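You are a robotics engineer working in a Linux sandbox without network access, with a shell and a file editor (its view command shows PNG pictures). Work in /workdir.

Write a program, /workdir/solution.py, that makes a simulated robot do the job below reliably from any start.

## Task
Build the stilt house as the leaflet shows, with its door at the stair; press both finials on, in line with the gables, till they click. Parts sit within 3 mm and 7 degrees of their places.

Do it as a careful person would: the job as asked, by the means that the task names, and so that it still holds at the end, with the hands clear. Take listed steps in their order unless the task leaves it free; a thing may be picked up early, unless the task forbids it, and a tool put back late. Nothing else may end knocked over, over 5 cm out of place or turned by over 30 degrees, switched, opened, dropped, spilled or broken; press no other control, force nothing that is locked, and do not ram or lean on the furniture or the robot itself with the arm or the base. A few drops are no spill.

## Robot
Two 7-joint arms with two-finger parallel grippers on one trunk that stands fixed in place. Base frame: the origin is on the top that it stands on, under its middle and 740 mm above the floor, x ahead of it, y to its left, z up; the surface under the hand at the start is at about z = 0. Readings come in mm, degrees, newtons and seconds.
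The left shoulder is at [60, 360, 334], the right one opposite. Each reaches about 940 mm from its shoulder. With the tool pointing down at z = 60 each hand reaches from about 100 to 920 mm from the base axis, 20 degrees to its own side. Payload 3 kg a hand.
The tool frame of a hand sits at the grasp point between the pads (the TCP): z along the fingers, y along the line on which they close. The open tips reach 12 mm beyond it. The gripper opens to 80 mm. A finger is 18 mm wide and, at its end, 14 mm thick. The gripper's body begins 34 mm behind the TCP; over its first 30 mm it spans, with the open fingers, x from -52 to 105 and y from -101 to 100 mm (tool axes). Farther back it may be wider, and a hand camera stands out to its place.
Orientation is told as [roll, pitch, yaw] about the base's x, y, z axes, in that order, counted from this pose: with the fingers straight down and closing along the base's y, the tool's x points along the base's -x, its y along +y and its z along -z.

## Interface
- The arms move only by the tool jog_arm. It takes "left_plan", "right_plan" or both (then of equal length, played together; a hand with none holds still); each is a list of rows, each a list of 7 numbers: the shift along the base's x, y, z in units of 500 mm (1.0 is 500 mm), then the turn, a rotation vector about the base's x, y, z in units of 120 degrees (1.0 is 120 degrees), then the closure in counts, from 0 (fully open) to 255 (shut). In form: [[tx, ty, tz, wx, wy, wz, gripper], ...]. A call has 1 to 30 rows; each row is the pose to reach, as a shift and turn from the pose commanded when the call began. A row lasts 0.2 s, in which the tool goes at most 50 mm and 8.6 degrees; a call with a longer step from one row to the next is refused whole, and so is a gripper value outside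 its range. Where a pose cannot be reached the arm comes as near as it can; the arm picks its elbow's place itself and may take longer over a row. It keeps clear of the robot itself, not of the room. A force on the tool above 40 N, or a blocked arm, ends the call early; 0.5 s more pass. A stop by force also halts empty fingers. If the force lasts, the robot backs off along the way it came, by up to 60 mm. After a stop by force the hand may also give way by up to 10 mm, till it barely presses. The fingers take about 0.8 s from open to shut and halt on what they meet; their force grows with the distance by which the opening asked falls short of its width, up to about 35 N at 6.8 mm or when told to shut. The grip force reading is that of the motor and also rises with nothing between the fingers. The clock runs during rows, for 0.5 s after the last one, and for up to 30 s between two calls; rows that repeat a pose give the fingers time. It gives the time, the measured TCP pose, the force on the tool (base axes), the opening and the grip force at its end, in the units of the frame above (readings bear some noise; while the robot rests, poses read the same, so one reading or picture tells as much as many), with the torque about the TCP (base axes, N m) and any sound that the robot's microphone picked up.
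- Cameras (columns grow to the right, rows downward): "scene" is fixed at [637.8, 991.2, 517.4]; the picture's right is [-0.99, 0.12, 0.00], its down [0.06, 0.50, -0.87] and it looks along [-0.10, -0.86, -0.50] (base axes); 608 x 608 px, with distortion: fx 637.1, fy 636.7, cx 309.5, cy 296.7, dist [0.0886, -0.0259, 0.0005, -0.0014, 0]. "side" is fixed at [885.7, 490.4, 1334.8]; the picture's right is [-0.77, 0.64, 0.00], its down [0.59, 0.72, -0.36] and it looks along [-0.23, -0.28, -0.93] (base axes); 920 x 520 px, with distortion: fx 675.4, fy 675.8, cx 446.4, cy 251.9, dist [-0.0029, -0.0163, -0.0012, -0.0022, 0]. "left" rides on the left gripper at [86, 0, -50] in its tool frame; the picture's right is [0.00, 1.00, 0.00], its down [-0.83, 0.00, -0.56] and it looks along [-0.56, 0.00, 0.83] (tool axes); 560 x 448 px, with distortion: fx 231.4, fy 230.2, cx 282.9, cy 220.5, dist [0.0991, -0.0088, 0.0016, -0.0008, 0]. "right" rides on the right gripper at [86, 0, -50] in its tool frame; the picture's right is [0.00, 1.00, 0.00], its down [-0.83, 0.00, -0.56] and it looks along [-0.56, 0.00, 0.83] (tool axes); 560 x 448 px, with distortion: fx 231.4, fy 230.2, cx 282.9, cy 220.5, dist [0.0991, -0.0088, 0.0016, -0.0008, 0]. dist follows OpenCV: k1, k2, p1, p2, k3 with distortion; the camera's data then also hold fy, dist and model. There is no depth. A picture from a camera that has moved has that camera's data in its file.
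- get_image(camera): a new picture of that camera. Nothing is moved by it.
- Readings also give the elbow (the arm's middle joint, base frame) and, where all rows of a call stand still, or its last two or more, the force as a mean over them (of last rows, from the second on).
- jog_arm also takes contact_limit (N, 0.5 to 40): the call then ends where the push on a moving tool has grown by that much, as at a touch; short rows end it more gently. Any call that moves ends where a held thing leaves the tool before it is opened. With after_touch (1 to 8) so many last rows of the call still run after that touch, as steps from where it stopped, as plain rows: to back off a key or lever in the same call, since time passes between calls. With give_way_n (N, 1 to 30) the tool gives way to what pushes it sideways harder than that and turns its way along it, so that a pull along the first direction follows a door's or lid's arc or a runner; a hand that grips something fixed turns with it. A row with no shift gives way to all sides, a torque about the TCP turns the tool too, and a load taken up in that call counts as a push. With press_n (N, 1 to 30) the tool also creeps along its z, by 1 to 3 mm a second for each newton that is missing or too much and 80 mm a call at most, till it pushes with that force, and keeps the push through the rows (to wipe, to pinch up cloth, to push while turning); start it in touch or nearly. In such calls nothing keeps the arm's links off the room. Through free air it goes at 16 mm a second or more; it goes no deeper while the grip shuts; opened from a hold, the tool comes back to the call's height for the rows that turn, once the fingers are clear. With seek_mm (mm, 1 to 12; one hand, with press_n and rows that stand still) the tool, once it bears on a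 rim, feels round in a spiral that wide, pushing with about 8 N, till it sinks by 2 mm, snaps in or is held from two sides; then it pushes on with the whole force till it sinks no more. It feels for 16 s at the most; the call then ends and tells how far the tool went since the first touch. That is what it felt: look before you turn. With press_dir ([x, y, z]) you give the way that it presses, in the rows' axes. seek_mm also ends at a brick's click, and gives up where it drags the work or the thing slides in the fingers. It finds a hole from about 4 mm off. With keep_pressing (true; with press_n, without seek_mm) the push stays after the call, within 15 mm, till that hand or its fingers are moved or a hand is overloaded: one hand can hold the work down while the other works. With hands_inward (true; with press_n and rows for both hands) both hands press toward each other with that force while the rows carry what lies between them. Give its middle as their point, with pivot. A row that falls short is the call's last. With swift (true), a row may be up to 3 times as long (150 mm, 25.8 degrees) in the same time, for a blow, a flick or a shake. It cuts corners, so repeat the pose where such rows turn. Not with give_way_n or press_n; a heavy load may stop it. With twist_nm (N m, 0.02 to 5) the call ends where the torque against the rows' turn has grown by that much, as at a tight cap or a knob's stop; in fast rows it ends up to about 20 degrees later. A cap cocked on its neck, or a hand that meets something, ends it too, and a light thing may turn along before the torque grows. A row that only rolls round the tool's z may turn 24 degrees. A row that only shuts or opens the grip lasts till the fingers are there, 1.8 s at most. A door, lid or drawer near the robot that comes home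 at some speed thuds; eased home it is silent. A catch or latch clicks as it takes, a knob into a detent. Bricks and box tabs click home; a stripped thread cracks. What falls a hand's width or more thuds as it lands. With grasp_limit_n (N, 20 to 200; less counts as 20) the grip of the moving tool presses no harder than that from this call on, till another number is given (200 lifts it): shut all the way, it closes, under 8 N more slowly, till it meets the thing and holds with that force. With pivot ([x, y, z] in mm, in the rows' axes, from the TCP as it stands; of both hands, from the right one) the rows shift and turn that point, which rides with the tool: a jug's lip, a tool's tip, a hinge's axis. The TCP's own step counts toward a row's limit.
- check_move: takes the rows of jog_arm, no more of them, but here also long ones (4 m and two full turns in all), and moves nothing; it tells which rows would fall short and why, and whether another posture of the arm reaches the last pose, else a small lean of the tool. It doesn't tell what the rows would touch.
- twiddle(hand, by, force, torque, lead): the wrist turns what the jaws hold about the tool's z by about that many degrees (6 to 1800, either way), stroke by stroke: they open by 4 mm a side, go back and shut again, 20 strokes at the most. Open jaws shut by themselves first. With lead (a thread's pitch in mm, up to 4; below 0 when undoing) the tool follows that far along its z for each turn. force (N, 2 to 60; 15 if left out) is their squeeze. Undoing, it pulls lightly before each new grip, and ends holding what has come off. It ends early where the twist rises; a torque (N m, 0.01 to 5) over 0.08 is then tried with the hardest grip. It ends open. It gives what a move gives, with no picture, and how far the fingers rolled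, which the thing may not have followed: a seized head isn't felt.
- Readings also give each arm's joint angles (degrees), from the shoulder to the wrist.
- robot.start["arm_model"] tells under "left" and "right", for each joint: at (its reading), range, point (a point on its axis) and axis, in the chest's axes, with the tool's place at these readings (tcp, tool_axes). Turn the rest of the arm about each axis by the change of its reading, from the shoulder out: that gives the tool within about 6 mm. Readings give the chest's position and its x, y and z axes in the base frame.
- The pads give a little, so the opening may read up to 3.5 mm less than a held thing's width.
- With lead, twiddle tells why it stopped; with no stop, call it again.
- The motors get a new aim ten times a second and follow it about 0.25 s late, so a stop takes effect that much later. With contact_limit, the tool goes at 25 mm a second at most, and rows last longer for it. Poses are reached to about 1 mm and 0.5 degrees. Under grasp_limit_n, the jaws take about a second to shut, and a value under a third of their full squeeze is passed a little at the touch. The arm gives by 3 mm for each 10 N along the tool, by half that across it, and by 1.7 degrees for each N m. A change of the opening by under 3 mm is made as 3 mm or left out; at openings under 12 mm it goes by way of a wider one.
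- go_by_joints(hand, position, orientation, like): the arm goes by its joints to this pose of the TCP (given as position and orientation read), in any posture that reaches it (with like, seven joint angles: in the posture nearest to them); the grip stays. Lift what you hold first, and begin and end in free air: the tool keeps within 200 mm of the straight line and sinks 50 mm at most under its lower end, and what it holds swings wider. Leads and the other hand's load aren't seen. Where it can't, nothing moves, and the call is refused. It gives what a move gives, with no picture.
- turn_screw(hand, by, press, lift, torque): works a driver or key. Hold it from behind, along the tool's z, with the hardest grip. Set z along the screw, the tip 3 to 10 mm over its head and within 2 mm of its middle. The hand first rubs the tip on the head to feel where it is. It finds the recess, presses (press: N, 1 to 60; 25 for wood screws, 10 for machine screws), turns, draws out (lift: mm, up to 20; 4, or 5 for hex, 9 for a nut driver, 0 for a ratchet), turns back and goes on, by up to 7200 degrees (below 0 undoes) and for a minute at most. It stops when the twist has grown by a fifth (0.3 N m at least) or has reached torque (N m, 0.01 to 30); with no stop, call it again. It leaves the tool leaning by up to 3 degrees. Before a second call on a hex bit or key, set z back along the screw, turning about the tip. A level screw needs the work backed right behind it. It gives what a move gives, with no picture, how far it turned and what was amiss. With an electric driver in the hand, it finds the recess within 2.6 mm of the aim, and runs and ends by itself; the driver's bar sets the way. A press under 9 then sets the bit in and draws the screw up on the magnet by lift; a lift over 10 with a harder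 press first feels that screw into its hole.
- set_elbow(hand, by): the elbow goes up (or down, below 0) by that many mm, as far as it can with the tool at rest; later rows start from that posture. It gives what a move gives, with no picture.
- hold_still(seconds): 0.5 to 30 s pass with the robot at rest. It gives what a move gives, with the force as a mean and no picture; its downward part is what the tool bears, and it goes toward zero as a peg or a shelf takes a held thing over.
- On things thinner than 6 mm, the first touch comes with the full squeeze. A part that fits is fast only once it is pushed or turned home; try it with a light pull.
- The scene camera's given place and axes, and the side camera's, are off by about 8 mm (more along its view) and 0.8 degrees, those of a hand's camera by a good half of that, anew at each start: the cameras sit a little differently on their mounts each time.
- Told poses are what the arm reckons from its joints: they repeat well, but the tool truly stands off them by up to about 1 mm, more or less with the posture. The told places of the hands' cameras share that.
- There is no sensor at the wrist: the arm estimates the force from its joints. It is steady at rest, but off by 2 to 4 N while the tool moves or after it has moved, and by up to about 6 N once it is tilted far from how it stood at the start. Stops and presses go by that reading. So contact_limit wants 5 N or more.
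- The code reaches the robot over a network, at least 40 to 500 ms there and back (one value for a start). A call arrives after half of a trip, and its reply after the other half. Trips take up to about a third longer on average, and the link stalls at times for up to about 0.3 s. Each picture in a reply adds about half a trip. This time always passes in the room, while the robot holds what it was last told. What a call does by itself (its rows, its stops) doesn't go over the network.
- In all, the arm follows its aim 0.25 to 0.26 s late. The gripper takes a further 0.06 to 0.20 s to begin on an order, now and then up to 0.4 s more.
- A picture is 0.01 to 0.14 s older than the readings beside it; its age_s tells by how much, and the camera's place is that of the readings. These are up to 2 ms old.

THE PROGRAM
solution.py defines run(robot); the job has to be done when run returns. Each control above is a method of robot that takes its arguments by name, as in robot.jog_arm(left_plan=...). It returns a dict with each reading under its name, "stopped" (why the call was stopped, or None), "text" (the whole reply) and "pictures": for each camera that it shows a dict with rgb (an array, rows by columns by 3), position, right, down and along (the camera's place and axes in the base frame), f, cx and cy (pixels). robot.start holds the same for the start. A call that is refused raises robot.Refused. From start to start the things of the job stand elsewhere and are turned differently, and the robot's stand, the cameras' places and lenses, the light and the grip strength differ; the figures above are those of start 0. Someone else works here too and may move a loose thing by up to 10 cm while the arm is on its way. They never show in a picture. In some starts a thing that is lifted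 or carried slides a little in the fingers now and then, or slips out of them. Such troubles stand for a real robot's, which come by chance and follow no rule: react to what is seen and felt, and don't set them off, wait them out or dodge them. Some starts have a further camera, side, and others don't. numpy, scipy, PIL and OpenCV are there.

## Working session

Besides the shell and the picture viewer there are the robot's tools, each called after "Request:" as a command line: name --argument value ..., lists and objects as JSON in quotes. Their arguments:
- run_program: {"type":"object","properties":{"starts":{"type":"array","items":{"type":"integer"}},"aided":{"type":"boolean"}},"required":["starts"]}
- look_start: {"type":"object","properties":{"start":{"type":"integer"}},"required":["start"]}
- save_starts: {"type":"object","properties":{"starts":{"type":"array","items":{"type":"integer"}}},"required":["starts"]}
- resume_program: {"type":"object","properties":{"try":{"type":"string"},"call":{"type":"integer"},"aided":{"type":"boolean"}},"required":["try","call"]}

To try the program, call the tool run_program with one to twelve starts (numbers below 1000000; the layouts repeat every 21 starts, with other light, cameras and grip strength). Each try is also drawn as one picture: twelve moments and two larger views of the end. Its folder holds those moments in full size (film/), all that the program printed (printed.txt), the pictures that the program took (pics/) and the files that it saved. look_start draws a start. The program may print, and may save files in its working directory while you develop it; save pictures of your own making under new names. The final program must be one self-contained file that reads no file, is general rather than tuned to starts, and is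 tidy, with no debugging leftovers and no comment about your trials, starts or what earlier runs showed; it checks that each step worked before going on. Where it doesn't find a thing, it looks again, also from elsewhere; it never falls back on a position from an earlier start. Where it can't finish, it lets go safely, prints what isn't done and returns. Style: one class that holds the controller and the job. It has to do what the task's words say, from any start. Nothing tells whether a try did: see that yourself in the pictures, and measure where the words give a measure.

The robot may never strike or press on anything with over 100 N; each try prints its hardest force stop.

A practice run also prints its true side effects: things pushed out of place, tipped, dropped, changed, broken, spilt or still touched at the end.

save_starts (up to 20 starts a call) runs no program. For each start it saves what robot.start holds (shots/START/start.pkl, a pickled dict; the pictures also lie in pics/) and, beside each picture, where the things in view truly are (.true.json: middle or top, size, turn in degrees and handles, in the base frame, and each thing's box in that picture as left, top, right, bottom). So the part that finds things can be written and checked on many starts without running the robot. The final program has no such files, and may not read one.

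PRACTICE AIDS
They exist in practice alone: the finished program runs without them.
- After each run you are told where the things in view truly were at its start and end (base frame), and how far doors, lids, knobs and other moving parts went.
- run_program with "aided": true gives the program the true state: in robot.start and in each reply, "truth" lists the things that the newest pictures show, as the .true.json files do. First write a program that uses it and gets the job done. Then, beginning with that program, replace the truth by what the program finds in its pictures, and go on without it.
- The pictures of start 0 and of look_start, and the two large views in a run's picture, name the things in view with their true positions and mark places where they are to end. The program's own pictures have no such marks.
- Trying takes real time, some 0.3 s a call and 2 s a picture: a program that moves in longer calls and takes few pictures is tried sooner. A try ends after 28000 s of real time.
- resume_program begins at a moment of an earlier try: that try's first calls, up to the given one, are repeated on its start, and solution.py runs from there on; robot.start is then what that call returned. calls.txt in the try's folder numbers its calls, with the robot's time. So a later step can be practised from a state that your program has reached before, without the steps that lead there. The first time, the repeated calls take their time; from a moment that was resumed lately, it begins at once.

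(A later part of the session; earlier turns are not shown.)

```bash
cd /workdir/dev; cat > e.py <<'E'
from ed import *
method('p8','collides','''
    def overlap(self, thing, pose, others):
        """How many points of a part at a pose lie within other things."""
        points = self.carry(pose, thing.shape.cloud.T[::2])
        return sum(self.covered(each.shape.planes, self.carry(inv(each.pose), points)).sum() for each in others)
''')
method('p8','slides','''
    def slides(self, thing):
        """Poses to which a part is free to slide and where it can be gripped; first those on the table.

        It may slide off the board or a rack, but not onto one.
        """
        things, flat, goals = self.standing(thing), self.laid_flat(thing), []
        ledges = [each for each in things if each.kind in ("board", *self.RACKS)]
        below = [each for each in ledges if self.overlap(thing, self.raised(thing.pose, -3), [each]) > 3]
        checks = [(self.raised(thing.pose, 3), self.without(things, below)),
                  (self.raised(flat, 3), self.without(ledges, below))]
        allowed = [self.overlap(thing, *check) for check in checks]
        for heading in range(0, 360, 15):
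            for length in range(5, 211, 5):
                shift = length * self.spun(heading)[:3, 0]
                overlaps = [self.overlap(thing, self.moved(pose, shift), others) for pose, others in checks]
                if np.greater(overlaps, allowed).any() or self.beyond_table((self.middle(thing) + shift)[:2]) > 60:
                    break
                if length % 30 == 0:
                    aloft = self.overlap(thing, self.moved(flat, shift + (0, 0, 1)), things) > 0
                    goals.append((length + 300 * aloft, self.moved(thing.pose if aloft else flat, shift)))
        for _, goal in sorted(goals, key=lambda each: each[0]):
            with self.supposing([thing], goal):
                free = self.plan_move(thing, [goal])
            if free:
                yield goal
''')
E
python e.py; python t5.py 027_start105/cp_381.pkl 028_start105/cp_32.pkl 027_start105/cp_170.pkl
cat > t6.py <<'E'
from rp import *
np.set_printoptions(precision=1,suppress=True)
b=from_cp('/workdir/runs/'+sys.argv[1]); b.things+=b.missing; b.missing=[]
seat=b.open_seats()[0]; thing=b.candidates(seat)[0]
pm=b.plan_move
def f(t,g,*a,**k):
    r=pm(t,g,*a,**k); print(b.middle(t).round(), 'G' if r else '-', end='; '); return r
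b.plan_move=f
list(b.slides(thing))
E
python t6.py 027_start105/cp_381.pkl; echo;  python t6.py 028_start105/cp_32.pkl
```

```text
027_start105/cp_381.pkl gable [490.   -6.5  21.2] None 48 0.6492629051208496
direct False
1.8054163455963135
right [490.9 -30.5  38.1] [670.9 -30.5  19.4] 19.999999999999993 140 160
028_start105/cp_32.pkl gable [498.8 -21.   21.4] None 32 0.6267297267913818
direct False
4.067628860473633
left [522.7 -38.2  33.9] [ 607.6 -123.    33.9] 20.00000000000001 130 50
027_start105/cp_170.pkl window wall [ 579.6 -116.4   19.1] None 24 0.6035075187683105
direct False
1.9744689464569092
right [ 579.6 -116.4   33.6] [579.6 -86.4  33.6] 0.0 90 90
[412.  39.   3.] -; [403.  17.   3.] -; [386.  54.   3.] -; [374.  25.   3.] -; [670.  -6.   3.] G; [520.  -6.  21.] -; [464.   9.  21.] -; [461.   1.  21.] -; [460.  -6.  21.] -; [550.  -6.  21.] -; [438.  24.  21.] -; [432.   9.  21.] -; [430.  -6.  21.] -; [580.  -6.  21.] G; [400.  -6.  21.] -; [610.  -6.  21.] G; [370.  -6.  21.] G; [640.  -6.  21.] G; [360.  69.  21.] G; 
[421.  24.   3.] -; [412.   2.   3.] -; [395.  39.   3.] -; [383.  10.   3.] -; [393.  85.   3.] -; [679. -21.   3.] G; [371. 106.   3.] G; [529. -21.  21.] -; [528. -13.  21.] -; [525.  -6.  21.] -; [478.   0.  21.] -; [473.  -6.  21.] -; [470. -13.  21.] -; [469. -21.  21.] -; [470. -29.  21.] -; [473. -36.  21.] -; [478. -42.  21.] -; [484. -47.  21.] -; [491. -50.  21.] -; [499. -51.  21.] -; [507. -50.  21.] -; [514. -47.  21.] -; [520. -42.  21.] -; [525. -36.  21.] -; [528. -29.  21.] -; [559. -21.  21.] -; [557.  -5.  21.] -; [456.  21.  21.] -; [447.   9.  21.] -; [441.  -5.  21.] -; [439. -21.  21.] -; [441. -37.  21.] -; [514. -79.  21.] -; [529. -73.  21.] -; [541. -63.  21.] -; [551. -51.  21.] -; [557. -37.  21.] -; [589. -21.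  21.] G; [586.   2.  21.] -; [435.  43.  21.] -; [409. -21.  21.] -; [ 522. -108.   21.] -; [544. -99.  21.] -; [562. -85.  21.] -; [577. -66.  21.] -; [586. -44.  21.] G; [619. -21.  21.] G; [615.  10.  21.] -; [414.  64.  21.] -; [379. -21.  21.] -; [ 530. -137.   21.] -; [ 559. -125.   21.] -; [ 584. -106.   21.] G; [603. -81.  21.] G; [615. -52.  21.] G; [649. -21.  21.] G; [644.  18.  21.] -; [369.  54.  21.] G; [ 538. -166.   21.] G; [ 574. -151.   21.] G; [ 605. -127.   21.] G; [629. -96.  21.] G; [644. -60.  21.] G; [673.  26.  21.] G; [ 589. -177.   21.] G; [ 626. -148.   21.] G; [ 655. -111.   21.] G; [673. -68.  21.] G; [350. 128.  21.] G; [ 647. -169.   21.] G; 
```

```bash
cd /workdir/dev; cat > e.py <<'E'
from ed import *
method('p8','overlap','''
    def overlap(self, thing, pose, others):
        """How many points of a part at a pose lie within other things; a touch at its sides is none."""
        points = self.carry(pose, thing.shape.cloud.T[::2])
        points[:, :2] += 2.5 * self.unit(self.carry(pose, thing.shape.middle)[:2] - points[:, :2])
        return sum(self.covered(each.shape.planes, self.carry(inv(each.pose), points)).sum() for each in others)
''')
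sub('p8','''        checks = [(self.raised(thing.pose, 3), self.without(things, below)),
                  (self.raised(flat, 3), self.without(ledges, below))]
''','''        checks = [(self.raised(thing.pose, 4), things), (self.raised(flat, 3), self.without(ledges, below))]
''')
E
python e.py; python t5.py 027_start105/cp_381.pkl 028_start105/cp_32.pkl 027_start105/cp_170.pkl;python t6.py 028_start105/cp_32.pkl
```

```text
027_start105/cp_381.pkl gable [490.   -6.5  21.2] None 48 0.581840991973877
direct False
1.8235607147216797
right [490.9 -30.5  38.1] [670.9 -30.5  19.4] 19.999999999999993 140 160
028_start105/cp_32.pkl gable [498.8 -21.   21.4] None 32 0.585453987121582
direct False
2.1404621601104736
027_start105/cp_170.pkl window wall [ 579.6 -116.4   19.1] None 24 0.5768752098083496
direct False
1.8454952239990234
right [ 579.6 -116.4   33.6] [579.6 -86.4  33.6] 0.0 90 90
[679. -21.   3.] G; [529. -21.  21.] -; [528. -13.  21.] -; [525.  -6.  21.] -; [470. -13.  21.] -; [469. -21.  21.] -; [559. -21.  21.] -; [557.  -5.  21.] -; [439. -21.  21.] -; [589. -21.  21.] G; [586.   2.  21.] -; [409. -21.  21.] -; [619. -21.  21.] G; [615.  10.  21.] -; [379. -21.  21.] -; [649. -21.  21.] G; [644.  18.  21.] -; [673.  26.  21.] G; 
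```

```bash
cd /workdir/dev; cat > t7.py <<'E'
from rp import *
np.set_printoptions(precision=1,suppress=True)
b=from_cp('/workdir/runs/'+sys.argv[1]); b.things+=b.missing; b.missing=[]
seat=b.open_seats()[0]; thing=b.candidates(seat)[0]; things=b.standing(thing)
P=b.presses(thing); G=list(b.slides(thing))[:3]
for arm,tool in P:
    grasp = NS(tool=inv(thing.pose) @ tool, width=0)
    o=[]
    for goal in G:
        shift = b.carry(goal, thing.shape.middle) - b.middle(thing)
        poses = b.line(tool, b.moved(tool, shift * (1, 1, 0)), 10) + [b.moved(tool, shift)]
        o.append((round(float(min(b.hand_gap(p,0,things,6) for p in poses)),1), bool(b.access(arm, thing, b.moved(thing.pose, shift), grasp, 0))))
    print(arm.name,tool[:3,3],round(b.twist(b.TOOL_DOWN,tool)),tool[:3,2],bool(b.access(arm,thing,thing.pose,grasp,0)),o)
E
python t7.py 028_start105/cp_32.pkl
```

```text
right [498.8 -21.   38.5] -80 [ 0.  0. -1.] False [(0.0, False), (0.0, False), (0.0, False)]
left [498.8 -21.   38.5] -80 [ 0.  0. -1.] True [(0.0, True), (0.0, True), (0.0, True)]
right [503.3 -19.3  41. ] 20 [ 0.3  0.1 -0.9] True [(0.0, True), (0.0, True), (0.0, True)]
right [497.9 -16.2  41. ] -80 [-0.1  0.3 -0.9] True [(0.0, True), (0.0, True), (0.0, True)]
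right [497.9 -16.2  41. ] 100 [-0.1  0.3 -0.9] True [(0.0, True), (0.0, True), (0.0, True)]
right [503.3 -19.3  41. ] -160 [ 0.3  0.1 -0.9] True [(0.0, True), (0.0, True), (0.0, True)]
left [503.3 -19.3  41. ] 20 [ 0.3  0.1 -0.9] True [(0.0, False), (0.0, True), (0.0, True)]
left [497.9 -16.2  41. ] -80 [-0.1  0.3 -0.9] True [(0.0, True), (0.0, True), (0.0, True)]
left [497.9 -16.2  41. ] 100 [-0.1  0.3 -0.9] False [(0.0, False), (0.0, False), (0.0, False)]
left [503.3 -19.3  41. ] -160 [ 0.3  0.1 -0.9] True [(0.0, True), (0.0, True), (0.0, True)]
right [478.5 -41.3  32.6] 20 [ 0.  0. -1.] True [(0.0, True), (0.0, True), (0.0, True)]
right [478.5 -41.3  32.6] 40 [ 0.  0. -1.] True [(0.0, True), (0.0, True), (0.0, True)]
right [470.  -21.   38.8] -100 [ 0.  0. -1.] False [(0.0, False), (0.0, False), (0.0, False)]
right [470.  -21.   38.8] -160 [ 0.  0. -1.] True [(0.0, True), (0.0, True), (0.0, True)]
left [470.  -21.   38.8] -100 [ 0.  0. -1.] True [(0.0, True), (0.0, True), (0.0, True)]
left [470.  -21.   38.8] -160 [ 0.  0. -1.] True [(0.0, True), (0.0, True), (0.0, True)]
left [478.5 -41.3  32.6] 20 [ 0.  0. -1.] True [(0.0, True), (0.0, True), (0.0, True)]
left [478.5 -41.3  32.6] 40 [ 0.  0. -1.] True [(0.0, True), (0.0, True), (0.0, True)]
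left [483.    1.   47.8] 20 [ 0.3  0.1 -0.9] True [(0.0, True), (0.0, True), (0.0, True)]
right [483.    1.   47.8] 20 [ 0.3  0.1 -0.9] True [(0.0, True), (0.0, True), (0.0, True)]
left [482.1   2.4  47.8] 40 [ 0.3  0.2 -0.9] False [(0.0, True), (0.0, True), (0.0, True)]
right [473.7 -17.9  41.3] 40 [ 0.3  0.2 -0.9] True [(0.0, True), (0.0, True), (0.0, True)]
right [482.1   2.4  47.8] 40 [ 0.3  0.2 -0.9] True [(0.0, True), (0.0, True), (0.0, True)]
right [469.2 -16.2  41.3] -80 [-0.1  0.3 -0.9] True [(0.0, True), (0.0, True), (0.0, True)]
right [469.2 -16.2  41.3] 100 [-0.1  0.3 -0.9] True [(0.0, True), (0.0, True), (0.0, True)]
left [480.9   3.5  47.8] -120 [ 0.2  0.3 -0.9] True [(0.0, True), (0.0, True), (0.0, True)]
right [522.7 -38.2  33.9] -140 [ 0.3  0.2 -0.9] True [(0.0, False), (0.0, False), (0.0, False)]
right [480.9   3.5  47.8] -120 [ 0.2  0.3 -0.9] False [(0.0, False), (0.0, False), (0.0, False)]
left [473.7 -17.9  41.3] 40 [ 0.3  0.2 -0.9] False [(0.0, True), (0.0, True), (0.0, True)]
left [469.2 -16.2  41.3] -80 [-0.1  0.3 -0.9] True [(0.0, True), (0.0, True), (0.0, True)]
left [469.2 -16.2  41.3] 100 [-0.1  0.3 -0.9] False [(0.0, False), (0.0, False), (0.0, False)]
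left [522.7 -38.2  33.9] -140 [ 0.3  0.2 -0.9] True [(0.0, True), (0.0, True), (0.0, True)]
```

```bash
cd /workdir; dev/build.sh dev "DROPS={'stilt':.15,'floor':.3,'window wall':.6,'door wall':.6,'gable':.5,'jar':.3,'stair':.3,'roof':.4,'finial':.25}\nMOST=6"
```

```text
(no output)
```

Request:
run_program --starts '[21,22,23,24,25,26,27,28,29,30,31,32]'

```text
start 21: the program ran to its end; ended at 1586 s after 735 calls; force stops 1, the hardest at 40 N; side effects: none; picture: runs/029_start21/film.png
truly, at the start (base frame, mm): garden board middle [557.0, 97.0, 9.0], turned -162.0 degrees; stilt middle [592.0, -245.0, 42.0], turned 90.0 degrees; stilt middle [544.0, -245.0, 42.0], turned 90.0 degrees; stilt middle [496.0, -245.0, 42.0], turned 90.0 degrees; stilt middle [448.0, -245.0, 42.0], turned 90.0 degrees; house floor middle [618.0, 347.0, 18.0], turned 59.0 degrees; window wall middle [558.0, -110.0, 37.0], turned 90.0 degrees; door wall middle [613.0, -110.0, 37.0], turned 90.0 degrees; gable middle [503.0, -110.0, 58.0], turned 90.0 degrees; gable middle [448.0, -110.0, 58.0], turned 90.0 degrees; tiled stair middle [703.0, 481.0, 29.0], turned 53.0 degrees; model jar middle [622.0, 570.0, 17.0], turned -62.0 degrees; house roof middle [447.0, 314.0, 45.0], turned 90.0 degrees; crossed finial middle [426.0, 436.0, 8.0], turned -115.0 degrees; crossed finial middle [316.0, 353.0, 8.0], turned 172.0 degrees; leaflet middle [224.0, 53.0, 133.0], turned 102.0 degrees
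truly, at the end (base frame, mm): garden board middle [557.0, 98.0, 9.0], turned -161.0 degrees; stilt middle [613.0, 70.0, 42.0], turned 109.0 degrees; stilt middle [530.0, 41.0, 42.0], turned 109.0 degrees; stilt middle [599.0, 110.0, 42.0], turned 19.0 degrees; stilt middle [516.0, 82.0, 42.0], turned -161.0 degrees; house floor middle [565.0, 76.0, 84.0], turned 19.0 degrees; window wall middle [538.0, -102.0, 19.0], turned 90.0 degrees; door wall middle [613.0, -110.0, 37.0], turned 90.0 degrees; gable middle [497.0, -110.0, 58.0], turned 90.0 degrees; gable middle [448.0, -110.0, 58.0], turned 90.0 degrees; tiled stair middle [703.0, 481.0, 29.0], turned 53.0 degrees; model jar middle [622.0, 570.0, 17.0], turned -62.0 degrees; house roof middle [447.0, 314.0, 45.0], turned 90.0 degrees; crossed finial middle [426.0, 436.0, 8.0], turned -115.0 degrees; crossed finial middle [316.0, 353.0, 8.0], turned 172.0 degrees
Trying again: the floor has left the fingers.
Trying again: the window wall has left the fingers.
Trying again: the window wall had to be drawn out.
Trying again: the window wall had to be drawn out.
Trying again: the window wall had to be drawn out.
Trying again: the window wall had to be drawn out.
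Trying again: the window wall had to be drawn out.
Trying again: the window wall had to be drawn out.
Trying again: the window wall had to be drawn out.
Trying again: the window wall had to be drawn out.
Trying again: the window wall had to be drawn out.
Trying again: the window wall had to be drawn out.
Not done, since the window wall had to be drawn out. Not in place: window wall, door wall, gable, gable, jar, stair, roof, finial, finial.
END clock 1586 cpu 217 real 1640 calls 735
MISHAPS [('floor', 1), ('window wall', 12)] OPEN ['window wall', 'door wall', 'gable', 'gable', 'jar', 'stair', 'roof', 'finial', 'finial']

start 22: the program ran to its end; ended at 546 s after 256 calls; force stops 0; side effects: hut gable0 on the floor; picture: runs/029_start22/film.png
truly, at the start (base frame, mm): garden board middle [519.0, 75.0, 9.0], turned -91.0 degrees; stilt middle [592.0, -245.0, 42.0], turned 90.0 degrees; stilt middle [544.0, -245.0, 42.0], turned 90.0 degrees; stilt middle [496.0, -245.0, 42.0], turned 90.0 degrees; stilt middle [448.0, -245.0, 42.0], turned 90.0 degrees; house floor middle [644.0, 276.0, 18.0], turned -1.0 degrees; window wall middle [558.0, -110.0, 37.0], turned 90.0 degrees; door wall middle [613.0, -110.0, 37.0], turned 90.0 degrees; gable middle [503.0, -110.0, 58.0], turned 90.0 degrees; gable middle [448.0, -110.0, 58.0], turned 90.0 degrees; tiled stair middle [445.0, 569.0, 29.0], turned 52.0 degrees; model jar middle [323.0, 386.0, 17.0], turned -50.0 degrees; house roof middle [464.0, 355.0, 45.0], turned 79.0 degrees; crossed finial middle [638.0, 508.0, 8.0], turned 103.0 degrees; crossed finial middle [324.0, 461.0, 8.0], turned -37.0 degrees
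truly, at the end (base frame, mm): garden board middle [519.0, 75.0, 9.0], turned -91.0 degrees; stilt middle [563.0, 119.0, 42.0], turned 89.0 degrees; stilt middle [563.0, 31.0, 42.0], turned 90.0 degrees; stilt middle [521.0, 119.0, 42.0], turned 89.0 degrees; stilt middle [520.0, 31.0, 42.0], turned 89.0 degrees; house floor middle [542.0, 75.0, 84.0], turned -91.0 degrees; window wall middle [578.0, 74.0, 95.0], turned 89.0 degrees; door wall middle [507.0, 75.0, 95.0], turned 89.0 degrees; gable middle [700.0, 483.0, -737.0], turned 37.0 degrees; gable middle [448.0, -110.0, 58.0], turned 90.0 degrees; tiled stair middle [445.0, 569.0, 29.0], turned 52.0 degrees; model jar middle [323.0, 386.0, 17.0], turned -50.0 degrees; house roof middle [464.0, 355.0, 45.0], turned 79.0 degrees; crossed finial middle [638.0, 508.0, 8.0], turned 103.0 degrees; crossed finial middle [324.0, 461.0, 8.0], turned -37.0 degrees
Trying again: the door wall has left the fingers.
Trying again: the gable has left the fingers.
Not done, since the gable is not found again. Not in place: gable, gable, jar, stair, roof, finial, finial.
END clock 546 cpu 88 real 754 calls 256
MISHAPS [('door wall', 1), ('gable', 1)] OPEN ['gable', 'gable', 'jar', 'stair', 'roof', 'finial', 'finial']

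start 23: the program ran to its end; ended at 1077 s after 595 calls; force stops 0; side effects: none; picture: runs/029_start23/film.png
truly, at the start (base frame, mm): garden board middle [596.0, 83.0, 9.0], turned -177.0 degrees; stilt middle [592.0, -245.0, 42.0], turned 90.0 degrees; stilt middle [544.0, -245.0, 42.0], turned 90.0 degrees; stilt middle [496.0, -245.0, 42.0], turned 90.0 degrees; stilt middle [448.0, -245.0, 42.0], turned 90.0 degrees; house floor middle [454.0, 576.0, 18.0], turned -166.0 degrees; window wall middle [558.0, -110.0, 37.0], turned 90.0 degrees; door wall middle [613.0, -110.0, 37.0], turned 90.0 degrees; gable middle [503.0, -110.0, 58.0], turned 90.0 degrees; gable middle [448.0, -110.0, 58.0], turned 90.0 degrees; tiled stair middle [681.0, 505.0, 29.0], turned -171.0 degrees; model jar middle [328.0, 324.0, 17.0], turned -153.0 degrees; house roof middle [488.0, 315.0, 45.0], turned -12.0 degrees; crossed finial middle [683.0, 262.0, 8.0], turned 32.0 degrees; crossed finial middle [659.0, 414.0, 8.0], turned -72.0 degrees
truly, at the end (base frame, mm): garden board middle [598.0, 85.0, 9.0], turned -177.0 degrees; stilt middle [554.0, 81.0, 41.0], turned -177.0 degrees; stilt middle [644.0, 44.0, 41.0], turned 93.0 degrees; stilt middle [556.0, 39.0, 42.0], turned 93.0 degrees; stilt middle [642.0, 86.0, 42.0], turned -177.0 degrees; house floor middle [599.0, 63.0, 84.0], turned -177.0 degrees; window wall middle [601.0, 27.0, 95.0], turned 3.0 degrees; door wall middle [597.0, 98.0, 95.0], turned 3.0 degrees; gable middle [658.0, 66.0, 116.0], turned 93.0 degrees; gable middle [540.0, 59.0, 116.0], turned -87.0 degrees; tiled stair middle [595.0, 139.0, 42.0], turned -177.0 degrees; model jar middle [547.0, 144.0,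 30.0], turned -140.0 degrees; house roof middle [599.0, 62.0, 151.0], turned 3.0 degrees; crossed finial middle [656.0, 66.0, 205.0], turned 4.0 degrees; crossed finial middle [542.0, 59.0, 205.0], turned -177.0 degrees
Trying again: the stilt has left the fingers.
Trying again: the floor has left the fingers.
Trying again: the gable has left the fingers.
Trying again: the gable had to be drawn out.
Trying again: the roof has left the fingers.
Trying again: the finial has left the fingers.
END clock 1077 cpu 148 real 1527 calls 595
MISHAPS [('stilt', 1), ('floor', 1), ('gable', 2), ('roof', 1), ('finial', 1)] OPEN []

start 24: the program ran to its end; ended at 1398 s after 739 calls; force stops 0; side effects: none; picture: runs/029_start24/film.png
truly, at the start (base frame, mm): garden board middle [603.0, 128.0, 9.0], turned 84.0 degrees; stilt middle [592.0, -195.0, 42.0], turned 90.0 degrees; stilt middle [544.0, -195.0, 42.0], turned 90.0 degrees; stilt middle [496.0, -195.0, 42.0], turned 90.0 degrees; stilt middle [448.0, -195.0, 42.0], turned 90.0 degrees; house floor middle [551.0, 334.0, 18.0], turned -14.0 degrees; window wall middle [558.0, -60.0, 37.0], turned 90.0 degrees; door wall middle [613.0, -60.0, 37.0], turned 90.0 degrees; gable middle [503.0, -60.0, 58.0], turned 90.0 degrees; gable middle [448.0, -60.0, 58.0], turned 90.0 degrees; tiled stair middle [382.0, 311.0, 29.0], turned 20.0 degrees; model jar middle [481.0, 495.0, 17.0], turned -77.0 degrees; house roof middle [630.0, 564.0, 45.0], turned -63.0 degrees; crossed finial middle [366.0, 497.0, 8.0], turned -11.0 degrees; crossed finial middle [382.0, 195.0, 8.0], turned -4.0 degrees
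truly, at the end (base frame, mm): garden board middle [604.0, 129.0, 9.0], turned 83.0 degrees; stilt middle [556.0, 90.0, 42.0], turned 84.0 degrees; stilt middle [566.0, 178.0, 42.0], turned -97.0 degrees; stilt middle [598.0, 86.0, 42.0], turned -97.0 degrees; stilt middle [608.0, 173.0, 42.0], turned -96.0 degrees; house floor middle [582.0, 132.0, 84.0], turned -96.0 degrees; window wall middle [547.0, 136.0, 95.0], turned -96.0 degrees; door wall middle [618.0, 128.0, 95.0], turned 84.0 degrees; gable middle [576.0, 73.0, 116.0], turned 174.0 degrees; gable middle [551.0, -4.0, 17.0], turned 92.0 degrees; tiled stair middle [382.0, 311.0, 29.0], turned 20.0 degrees; model jar middle [481.0, 495.0, 17.0], turned -77.0 degrees; house roof middle [630.0, 564.0, 45.0], turned -63.0 degrees; crossed finial middle [366.0, 497.0, 8.0], turned -11.0 degrees; crossed finial middle [382.0, 195.0, 8.0], turned -4.0 degrees
Trying again: the floor has left the fingers.
Trying again: the floor has left the fingers.
Trying again: the window wall has left the fingers.
Trying again: the window wall had to be drawn out.
Trying again: the window wall had to be drawn out.
Trying again: the window wall had to be drawn out.
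Trying again: the window wall had to be drawn out.
Trying again: the door wall has left the fingers.
Trying again: the gable has left the fingers.
Trying again: the gable had to be drawn out.
Trying again: the gable had to be drawn out.
Trying again: the gable had to be drawn out.
Trying again: the gable had to be drawn out.
Trying again: the gable is not felt where it was seen.
Trying again: the gable is not felt where it was seen.
Trying again: the gable has left the fingers.
Trying again: the gable is not felt where it was seen.
Trying again: the gable is not felt where it was seen.
Trying again: the gable is not felt where it was seen.
Not done, since the gable is not felt where it was seen. Not in place: gable, jar, stair, roof, finial, finial.
END clock 1398 cpu 198 real 1618 calls 739
MISHAPS [('floor', 2), ('window wall', 5), ('door wall', 1), ('gable', 12)] OPEN ['gable', 'jar', 'stair', 'roof', 'finial', 'finial']

start 25: the program ran to its end; ended at 907 s after 499 calls; force stops 0; side effects: hut jar on the floor; picture: runs/029_start25/film.png
truly, at the start (base frame, mm): garden board middle [577.0, 110.0, 9.0], turned -11.0 degrees; stilt middle [592.0, -245.0, 42.0], turned 90.0 degrees; stilt middle [544.0, -245.0, 42.0], turned 90.0 degrees; stilt middle [496.0, -245.0, 42.0], turned 90.0 degrees; stilt middle [448.0, -245.0, 42.0], turned 90.0 degrees; house floor middle [610.0, 331.0, 18.0], turned 85.0 degrees; window wall middle [558.0, -110.0, 37.0], turned 90.0 degrees; door wall middle [613.0, -110.0, 37.0], turned 90.0 degrees; gable middle [503.0, -110.0, 58.0], turned 90.0 degrees; gable middle [448.0, -110.0, 58.0], turned 90.0 degrees; tiled stair middle [572.0, 469.0, 29.0], turned -18.0 degrees; model jar middle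 [709.0, 332.0, 17.0], turned -131.0 degrees; house roof middle [410.0, 343.0, 45.0], turned 175.0 degrees; crossed finial middle [701.0, 388.0, 8.0], turned 153.0 degrees; crossed finial middle [513.0, 588.0, 8.0], turned -95.0 degrees; leaflet middle [216.0, 4.0, 133.0], turned 105.0 degrees
truly, at the end (base frame, mm): garden board middle [577.0, 111.0, 9.0], turned -11.0 degrees; stilt middle [542.0, 162.0, 42.0], turned 79.0 degrees; stilt middle [629.0, 145.0, 42.0], turned 79.0 degrees; stilt middle [534.0, 121.0, 42.0], turned 169.0 degrees; stilt middle [621.0, 104.0, 42.0], turned 169.0 degrees; house floor middle [582.0, 133.0, 84.0], turned -11.0 degrees; window wall middle [589.0, 168.0, 95.0], turned -11.0 degrees; door wall middle [575.0, 99.0, 95.0], turned -11.0 degrees; gable middle [641.0, 122.0, 116.0], turned -101.0 degrees; gable middle [524.0, 145.0, 116.0], turned -101.0 degrees; tiled stair middle [572.0, 469.0, 29.0], turned -18.0 degrees; model jar middle [353.0, 316.0, -726.0], turned -113.0 degrees; house roof middle [410.0, 343.0, 45.0], turned 175.0 degrees; crossed finial middle [701.0, 388.0, 8.0], turned 153.0 degrees; crossed finial middle [513.0, 588.0, 8.0], turned -95.0 degrees
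Trying again: the floor has left the fingers.
Trying again: the window wall has left the fingers.
Trying again: the door wall has left the fingers.
Trying again: the door wall had to be drawn out.
Trying again: the door wall had to be drawn out.
Trying again: the gable has left the fingers.
Trying again: the jar has left the fingers.
Not done, since the jar is not found again. Not in place: jar, stair, roof, finial, finial.
END clock 907 cpu 139 real 1280 calls 499
MISHAPS [('floor', 1), ('window wall', 1), ('door wall', 3), ('gable', 1), ('jar', 1)] OPEN ['jar', 'stair', 'roof', 'finial', 'finial']

start 26: the program ran to its end; ended at 773 s after 452 calls; force stops 0; side effects: none; picture: runs/029_start26/film.png
truly, at the start (base frame, mm): garden board middle [531.0, 60.0, 9.0], turned 90.0 degrees; stilt middle [592.0, -245.0, 42.0], turned 90.0 degrees; stilt middle [544.0, -245.0, 42.0], turned 90.0 degrees; stilt middle [496.0, -245.0, 42.0], turned 90.0 degrees; stilt middle [448.0, -245.0, 42.0], turned 90.0 degrees; house floor middle [653.0, 347.0, 18.0], turned 79.0 degrees; window wall middle [558.0, -110.0, 37.0], turned 90.0 degrees; door wall middle [613.0, -110.0, 37.0], turned 90.0 degrees; gable middle [503.0, -110.0, 58.0], turned 90.0 degrees; gable middle [448.0, -110.0, 58.0], turned 90.0 degrees; tiled stair middle [499.0, 511.0, 29.0], turned -151.0 degrees; model jar middle [711.0, 219.0, 17.0], turned -113.0 degrees; house roof middle [454.0, 342.0, 45.0], turned -44.0 degrees; crossed finial middle [325.0, 384.0, 8.0], turned 99.0 degrees; crossed finial middle [630.0, 494.0, 8.0], turned -87.0 degrees
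truly, at the end (base frame, mm): garden board middle [531.0, 60.0, 9.0], turned 90.0 degrees; stilt middle [487.0, 16.0, 42.0], turned 91.0 degrees; stilt middle [487.0, 104.0, 41.0], turned 90.0 degrees; stilt middle [530.0, 16.0, 41.0], turned 90.0 degrees; stilt middle [529.0, 104.0, 42.0], turned -90.0 degrees; house floor middle [508.0, 61.0, 84.0], turned -90.0 degrees; window wall middle [473.0, 61.0, 95.0], turned 90.0 degrees; door wall middle [544.0, 61.0, 95.0], turned 90.0 degrees; gable middle [508.0, 1.0, 116.0], turned 0.0 degrees; gable middle [509.0, 120.0, 116.0], turned 0.0 degrees; tiled stair middle [584.0, 61.0, 42.0], turned 90.0 degrees; model jar middle [594.0, 108.0, 30.0], turned 122.0 degrees; house roof middle [509.0, 61.0, 151.0], turned -90.0 degrees; crossed finial middle [509.0, 118.0, 205.0], turned -90.0 degrees; crossed finial middle [508.0, 4.0, 205.0], turned -90.0 degrees
Trying again: the door wall has left the fingers.
Trying again: the finial has left the fingers.
END clock 773 cpu 122 real 1177 calls 452
MISHAPS [('door wall', 1), ('finial', 1)] OPEN []

start 27: the program ran to its end; ended at 650 s after 347 calls; force stops 0; side effects: none; picture: runs/029_start27/film.png
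truly, at the start (base frame, mm): garden board middle [586.0, 79.0, 9.0], turned -169.0 degrees; stilt middle [592.0, -245.0, 42.0], turned 90.0 degrees; stilt middle [544.0, -245.0, 42.0], turned 90.0 degrees; stilt middle [496.0, -245.0, 42.0], turned 90.0 degrees; stilt middle [448.0, -245.0, 42.0], turned 90.0 degrees; house floor middle [684.0, 516.0, 18.0], turned -82.0 degrees; window wall middle [558.0, -110.0, 37.0], turned 90.0 degrees; door wall middle [613.0, -110.0, 37.0], turned 90.0 degrees; gable middle [503.0, -110.0, 58.0], turned 90.0 degrees; gable middle [448.0, -110.0, 58.0], turned 90.0 degrees; tiled stair middle [528.0, 481.0, 29.0], turned -158.0 degrees; model jar middle [514.0, 418.0, 17.0], turned 89.0 degrees; house roof middle [464.0, 290.0, 45.0], turned -177.0 degrees; crossed finial middle [422.0, 17.0, 8.0], turned -169.0 degrees; crossed finial middle [611.0, 390.0, 8.0], turned -107.0 degrees
truly, at the end (base frame, mm): garden board middle [585.0, 80.0, 9.0], turned -169.0 degrees; stilt middle [637.0, 45.0, 42.0], turned 100.0 degrees; stilt middle [550.0, 29.0, 42.0], turned -80.0 degrees; stilt middle [629.0, 87.0, 42.0], turned -169.0 degrees; stilt middle [542.0, 70.0, 42.0], turned -169.0 degrees; house floor middle [590.0, 57.0, 84.0], turned 11.0 degrees; window wall middle [597.0, 22.0, 95.0], turned 11.0 degrees; door wall middle [584.0, 92.0, 95.0], turned -169.0 degrees; gable middle [674.0, -65.0, 10.0], turned 59.0 degrees; gable middle [649.0, 69.0, 116.0], turned 101.0 degrees; tiled stair middle [528.0, 481.0, 29.0], turned -158.0 degrees; model jar middle [514.0, 418.0, 17.0], turned 89.0 degrees; house roof middle [464.0, 290.0, 45.0], turned -177.0 degrees; crossed finial middle [422.0, 17.0, 8.0], turned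 -169.0 degrees; crossed finial middle [611.0, 390.0, 8.0], turned -107.0 degrees
Trying again: the window wall has left the fingers.
Trying again: the door wall has left the fingers.
Trying again: the gable has left the fingers.
Trying again: the gable cannot be gripped.
Trying again: the gable cannot be gripped.
Not done, since the gable cannot be gripped. Not in place: gable, jar, stair, roof, finial, finial.
END clock 650 cpu 103 real 897 calls 347
MISHAPS [('window wall', 1), ('door wall', 1), ('gable', 1), ('gable', 12)] OPEN ['gable', 'jar', 'stair', 'roof', 'finial', 'finial']

start 28: the program ran to its end; ended at 1178 s after 666 calls; force stops 0; side effects: none; picture: runs/029_start28/film.png
truly, at the start (base frame, mm): garden board middle [494.0, 94.0, 9.0], turned 63.0 degrees; stilt middle [592.0, -245.0, 42.0], turned 90.0 degrees; stilt middle [544.0, -245.0, 42.0], turned 90.0 degrees; stilt middle [496.0, -245.0, 42.0], turned 90.0 degrees; stilt middle [448.0, -245.0, 42.0], turned 90.0 degrees; house floor middle [645.0, 379.0, 18.0], turned -86.0 degrees; window wall middle [558.0, -110.0, 37.0], turned 90.0 degrees; door wall middle [613.0, -110.0, 37.0], turned 90.0 degrees; gable middle [503.0, -110.0, 58.0], turned 90.0 degrees; gable middle [448.0, -110.0, 58.0], turned 90.0 degrees; tiled stair middle [635.0, 511.0, 29.0], turned -115.0 degrees; model jar middle [667.0, 185.0, 17.0], turned -29.0 degrees; house roof middle [489.0, 322.0, 45.0], turned 92.0 degrees; crossed finial middle [511.0, 567.0, 8.0], turned -172.0 degrees; crossed finial middle [526.0, 475.0, 8.0], turned -149.0 degrees; leaflet middle [205.0, 83.0, 133.0], turned 91.0 degrees
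truly, at the end (base frame, mm): garden board middle [494.0, 95.0, 9.0], turned 63.0 degrees; stilt middle [513.0, 135.0, 42.0], turned -27.0 degrees; stilt middle [435.0, 76.0, 42.0], turned 63.0 degrees; stilt middle [475.0, 154.0, 42.0], turned -28.0 degrees; stilt middle [472.0, 57.0, 42.0], turned -118.0 degrees; house floor middle [474.0, 106.0, 84.0], turned 63.0 degrees; window wall middle [443.0, 122.0, 95.0], turned -117.0 degrees; door wall middle [506.0, 90.0, 95.0], turned -117.0 degrees; gable middle [502.0, 158.0, 116.0], turned -27.0 degrees; gable middle [448.0, 53.0, 116.0], turned -27.0 degrees; tiled stair middle [541.0, 70.0, 42.0], turned 63.0 degrees; model jar middle [571.0, 108.0, 30.0], turned 178.0 degrees; house roof middle [475.0, 106.0, 151.0], turned -117.0 degrees; crossed finial middle [501.0, 157.0, 205.0], turned 63.0 degrees; crossed finial middle [449.0, 56.0, 205.0], turned -118.0 degrees
Trying again: the stilt has left the fingers.
Trying again: the gable has left the fingers.
Trying again: the stilt is not where it was.
Trying again: the window wall has left the fingers.
Trying again: the stilt has left the fingers.
Trying again: the door wall has left the fingers.
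Trying again: the jar has left the fingers.
Trying again: the roof has left the fingers.
END clock 1178 cpu 183 real 1600 calls 666
MISHAPS [('stilt', 1), ('stilt', 4), ('door wall', 1), ('jar', 1), ('roof', 1)] OPEN []

start 29: the program ran to its end; ended at 690 s after 365 calls; force stops 0; side effects: none; picture: runs/029_start29/film.png
truly, at the start (base frame, mm): garden board middle [581.0, 100.0, 9.0], turned -127.0 degrees; stilt middle [592.0, -245.0, 42.0], turned 90.0 degrees; stilt middle [544.0, -245.0, 42.0], turned 90.0 degrees; stilt middle [496.0, -245.0, 42.0], turned 90.0 degrees; stilt middle [448.0, -245.0, 42.0], turned 90.0 degrees; house floor middle [317.0, 461.0, 18.0], turned 9.0 degrees; window wall middle [558.0, -110.0, 37.0], turned 90.0 degrees; door wall middle [613.0, -110.0, 37.0], turned 90.0 degrees; gable middle [503.0, -110.0, 58.0], turned 90.0 degrees; gable middle [448.0, -110.0, 58.0], turned 90.0 degrees; tiled stair middle [514.0, 536.0, 29.0], turned -136.0 degrees; model jar middle [377.0, 145.0, 17.0], turned -135.0 degrees; house roof middle [445.0, 323.0, 45.0], turned -176.0 degrees; crossed finial middle [657.0, 489.0, 8.0], turned 13.0 degrees; crossed finial middle [279.0, 351.0, 8.0], turned 109.0 degrees
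truly, at the end (base frame, mm): garden board middle [582.0, 101.0, 9.0], turned -126.0 degrees; stilt middle [644.0, 110.0, 42.0], turned 53.0 degrees; stilt middle [591.0, 39.0, 42.0], turned -127.0 degrees; stilt middle [557.0, 64.0, 42.0], turned -36.0 degrees; stilt middle [610.0, 135.0, 42.0], turned 54.0 degrees; house floor middle [601.0, 87.0, 84.0], turned 54.0 degrees; window wall middle [629.0, 66.0, 95.0], turned -126.0 degrees; door wall middle [678.0, -12.0, 3.0], turned -104.0 degrees; gable middle [503.0, -110.0, 58.0], turned 90.0 degrees; gable middle [448.0, -110.0, 58.0], turned 90.0 degrees; tiled stair middle [514.0, 536.0, 29.0], turned -136.0 degrees; model jar middle [377.0, 145.0, 17.0], turned -135.0 degrees; house roof middle [445.0, 323.0, 45.0], turned -176.0 degrees; crossed finial middle [657.0, 489.0, 8.0], turned 13.0 degrees; crossed finial middle [279.0, 351.0, 8.0], turned 109.0 degrees
Trying again: the stilt has left the fingers.
Trying again: the window wall has left the fingers.
Trying again: the door wall has left the fingers.
Trying again: the door wall had to be drawn out.
Trying again: the door wall had to be drawn out.
Trying again: the door wall had to be drawn out.
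Trying again: the door wall cannot be gripped.
Not done, since the door wall cannot be gripped. Not in place: door wall, gable, gable, jar, stair, roof, finial, finial.
END clock 690 cpu 100 real 868 calls 365
MISHAPS [('stilt', 1), ('window wall', 1), ('door wall', 12)] OPEN ['door wall', 'gable', 'gable', 'jar', 'stair', 'roof', 'finial', 'finial']

start 30: the program ran to its end; ended at 1669 s after 853 calls; force stops 3, the hardest at 59 N; side effects: none; picture: runs/029_start30/film.png
truly, at the start (base frame, mm): garden board middle [598.0, 88.0, 9.0], turned 96.0 degrees; stilt middle [592.0, -245.0, 42.0], turned 90.0 degrees; stilt middle [544.0, -245.0, 42.0], turned 90.0 degrees; stilt middle [496.0, -245.0, 42.0], turned 90.0 degrees; stilt middle [448.0, -245.0, 42.0], turned 90.0 degrees; house floor middle [610.0, 314.0, 18.0], turned 100.0 degrees; window wall middle [558.0, -110.0, 37.0], turned 90.0 degrees; door wall middle [613.0, -110.0, 37.0], turned 90.0 degrees; gable middle [503.0, -110.0, 58.0], turned 90.0 degrees; gable middle [448.0, -110.0, 58.0], turned 90.0 degrees; tiled stair middle [636.0, 434.0, 29.0], turned -66.0 degrees; model jar middle [432.0, 256.0, 17.0], turned -46.0 degrees; house roof middle [401.0, 414.0, 45.0], turned 176.0 degrees; crossed finial middle [558.0, 496.0, 8.0], turned -91.0 degrees; crossed finial middle [519.0, 399.0, 8.0], turned 92.0 degrees; leaflet middle [220.0, 77.0, 133.0], turned 77.0 degrees
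truly, at the end (base frame, mm): garden board middle [598.0, 88.0, 9.0], turned 96.0 degrees; stilt middle [593.0, 130.0, 42.0], turned -174.0 degrees; stilt middle [560.0, 40.0, 42.0], turned 96.0 degrees; stilt middle [548.0, 127.0, 42.0], turned 96.0 degrees; stilt middle [601.0, 44.0, 42.0], turned -84.0 degrees; house floor middle [560.0, 83.0, 92.0], turned 85.0 degrees; window wall middle [521.0, 87.0, 95.0], turned 85.0 degrees; door wall middle [590.0, 82.0, 110.0], turned 85.0 degrees; gable middle [606.0, 252.0, 3.0], turned -175.0 degrees; gable middle [548.0, 27.0, 127.0], turned -4.0 degrees; tiled stair middle [636.0, 434.0, 29.0], turned -66.0 degrees; model jar middle [432.0, 256.0, 17.0], turned -46.0 degrees; house roof middle [401.0, 414.0, 45.0], turned 176.0 degrees; crossed finial middle [558.0, 496.0, 8.0], turned -91.0 degrees; crossed finial middle [519.0, 399.0, 8.0], turned 92.0 degrees
Trying again: the stilt has left the fingers.
Trying again: the stilt has slid too far in the fingers.
Trying again: the stilt has slid too far in the fingers.
Trying again: the stilt had to be laid down as it hung.
Trying again: the floor has left the fingers.
Trying again: the window wall has left the fingers.
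Trying again: the door wall has left the fingers.
Trying again: the door wall is not seen in its seat.
Trying again: the door wall is not where it was.
Trying again: the gable has left the fingers.
Trying again: the gable had to be drawn out.
Trying again: the gable is not felt where it was seen.
Trying again: the gable is not felt where it was seen.
Trying again: the gable is not felt where it was seen.
Trying again: the gable is not felt where it was seen.
Trying again: the gable is not felt where it was seen.
Trying again: the gable is not felt where it was seen.
Trying again: the gable has left the fingers.
Trying again: the gable does not go in.
Trying again: the gable does not go in.
Trying again: the gable does not go in.
Not done, since the gable is not where it was. Not in place: gable, jar, stair, roof, finial, finial.
END clock 1668 cpu 255 real 2355 calls 853
MISHAPS [('stilt', 1), ('stilt', 3), ('floor', 1), ('window wall', 1), ('door wall', 3), ('gable', 1), ('gable', 12)] OPEN ['gable', 'jar', 'stair', 'roof', 'finial', 'finial']

start 31: the program ran to its end; ended at 1477 s after 788 calls; force stops 1, the hardest at 40 N; side effects: none; picture: runs/029_start31/film.png
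truly, at the start (base frame, mm): garden board middle [504.0, 81.0, 9.0], turned -6.0 degrees; stilt middle [542.0, -245.0, 42.0], turned 90.0 degrees; stilt middle [494.0, -245.0, 42.0], turned 90.0 degrees; stilt middle [446.0, -245.0, 42.0], turned 90.0 degrees; stilt middle [398.0, -245.0, 42.0], turned 90.0 degrees; house floor middle [618.0, 364.0, 18.0], turned -66.0 degrees; window wall middle [508.0, -110.0, 37.0], turned 90.0 degrees; door wall middle [563.0, -110.0, 37.0], turned 90.0 degrees; gable middle [453.0, -110.0, 58.0], turned 90.0 degrees; gable middle [398.0, -110.0, 58.0], turned 90.0 degrees; tiled stair middle [514.0, 526.0, 29.0], turned -100.0 degrees; model jar middle [304.0, 561.0, 17.0], turned 26.0 degrees; house roof middle [436.0, 314.0, 45.0], turned 90.0 degrees; crossed finial middle [250.0, 318.0, 8.0], turned 12.0 degrees; crossed finial middle [339.0, 406.0, 8.0], turned 176.0 degrees
truly, at the end (base frame, mm): garden board middle [507.0, 81.0, 9.0], turned -6.0 degrees; stilt middle [551.0, 79.0, 42.0], turned 174.0 degrees; stilt middle [467.0, 129.0, 42.0], turned -96.0 degrees; stilt middle [555.0, 121.0, 41.0], turned 84.0 degrees; stilt middle [463.0, 88.0, 42.0], turned 174.0 degrees; house floor middle [509.0, 104.0, 84.0], turned -6.0 degrees; window wall middle [513.0, 139.0, 95.0], turned 174.0 degrees; door wall middle [506.0, 69.0, 95.0], turned 174.0 degrees; gable middle [569.0, 98.0, 116.0], turned 84.0 degrees; gable middle [451.0, 110.0, 116.0], turned 84.0 degrees; tiled stair middle [502.0, 28.0, 42.0], turned -6.0 degrees; model jar middle [547.0, 15.0, 30.0], turned -175.0 degrees; house roof middle [511.0, 104.0, 151.0], turned 174.0 degrees; crossed finial middle [568.0, 98.0, 205.0], turned -6.0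 degrees; crossed finial middle [454.0, 109.0, 205.0], turned 174.0 degrees
Trying again: the stilt has left the fingers.
Trying again: the floor has left the fingers.
Trying again: the window wall has left the fingers.
Trying again: the door wall has left the fingers.
Trying again: the gable has left the fingers.
Trying again: the gable has left the fingers.
Trying again: the gable is not felt where it was seen.
Trying again: the gable is not felt where it was seen.
Trying again: the gable is not felt where it was seen.
Trying again: the gable is not felt where it was seen.
Trying again: the finial has left the fingers.
Trying again: the finial is not where it was.
END clock 1477 cpu 212 real 1948 calls 788
MISHAPS [('stilt', 1), ('floor', 1), ('window wall', 1), ('door wall', 1), ('gable', 1), ('gable', 5), ('finial', 1), ('finial', 1)] OPEN []

start 32: the program ran to its end; ended at 966 s after 527 calls; force stops 0; side effects: none; picture: runs/029_start32/film.png
truly, at the start (base frame, mm): garden board middle [476.0, 79.0, 9.0], turned 4.0 degrees; stilt middle [592.0, -245.0, 42.0], turned 90.0 degrees; stilt middle [544.0, -245.0, 42.0], turned 90.0 degrees; stilt middle [496.0, -245.0, 42.0], turned 90.0 degrees; stilt middle [448.0, -245.0, 42.0], turned 90.0 degrees; house floor middle [665.0, 294.0, 18.0], turned 105.0 degrees; window wall middle [558.0, -110.0, 37.0], turned 90.0 degrees; door wall middle [613.0, -110.0, 37.0], turned 90.0 degrees; gable middle [503.0, -110.0, 58.0], turned 90.0 degrees; gable middle [448.0, -110.0, 58.0], turned 90.0 degrees; tiled stair middle [328.0, 483.0, 29.0], turned -100.0 degrees; model jar middle [527.0, 483.0, 17.0], turned 164.0 degrees; house roof middle [464.0, 322.0, 45.0], turned 118.0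 degrees; crossed finial middle [613.0, 546.0, 8.0], turned 166.0 degrees; crossed finial middle [499.0, 558.0, 8.0], turned 85.0 degrees; leaflet middle [260.0, 173.0, 133.0], turned 91.0 degrees
truly, at the end (base frame, mm): garden board middle [477.0, 81.0, 9.0], turned 5.0 degrees; stilt middle [430.0, 121.0, 41.0], turned 94.0 degrees; stilt middle [518.0, 128.0, 42.0], turned 94.0 degrees; stilt middle [434.0, 80.0, 42.0], turned 4.0 degrees; stilt middle [521.0, 86.0, 41.0], turned -176.0 degrees; house floor middle [476.0, 104.0, 84.0], turned -175.0 degrees; window wall middle [473.0, 139.0, 95.0], turned -175.0 degrees; door wall middle [479.0, 69.0, 95.0], turned 5.0 degrees; gable middle [535.0, 109.0, 116.0], turned 95.0 degrees; gable middle [418.0, 99.0, 116.0], turned 95.0 degrees; tiled stair middle [481.0, 28.0, 42.0], turned 5.0 degrees; model jar middle [529.0, 23.0, 30.0], turned -67.0 degrees; house roof middle [477.0, 104.0, 151.0], turned -175.0 degrees; crossed finial middle [534.0, 108.0, 205.0], turned -175.0 degrees; crossed finial middle [420.0, 99.0, 205.0], turned -176.0 degrees; leaflet middle [260.0, 173.0, 133.0], turned 91.0 degrees
Trying again: the floor has left the fingers.
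Trying again: the gable has left the fingers.
Trying again: the stair has left the fingers.
Trying again: the finial has left the fingers.
END clock 966 cpu 131 real 1365 calls 527
MISHAPS [('floor', 1), ('gable', 1), ('stair', 1), ('finial', 1)] OPEN []
```

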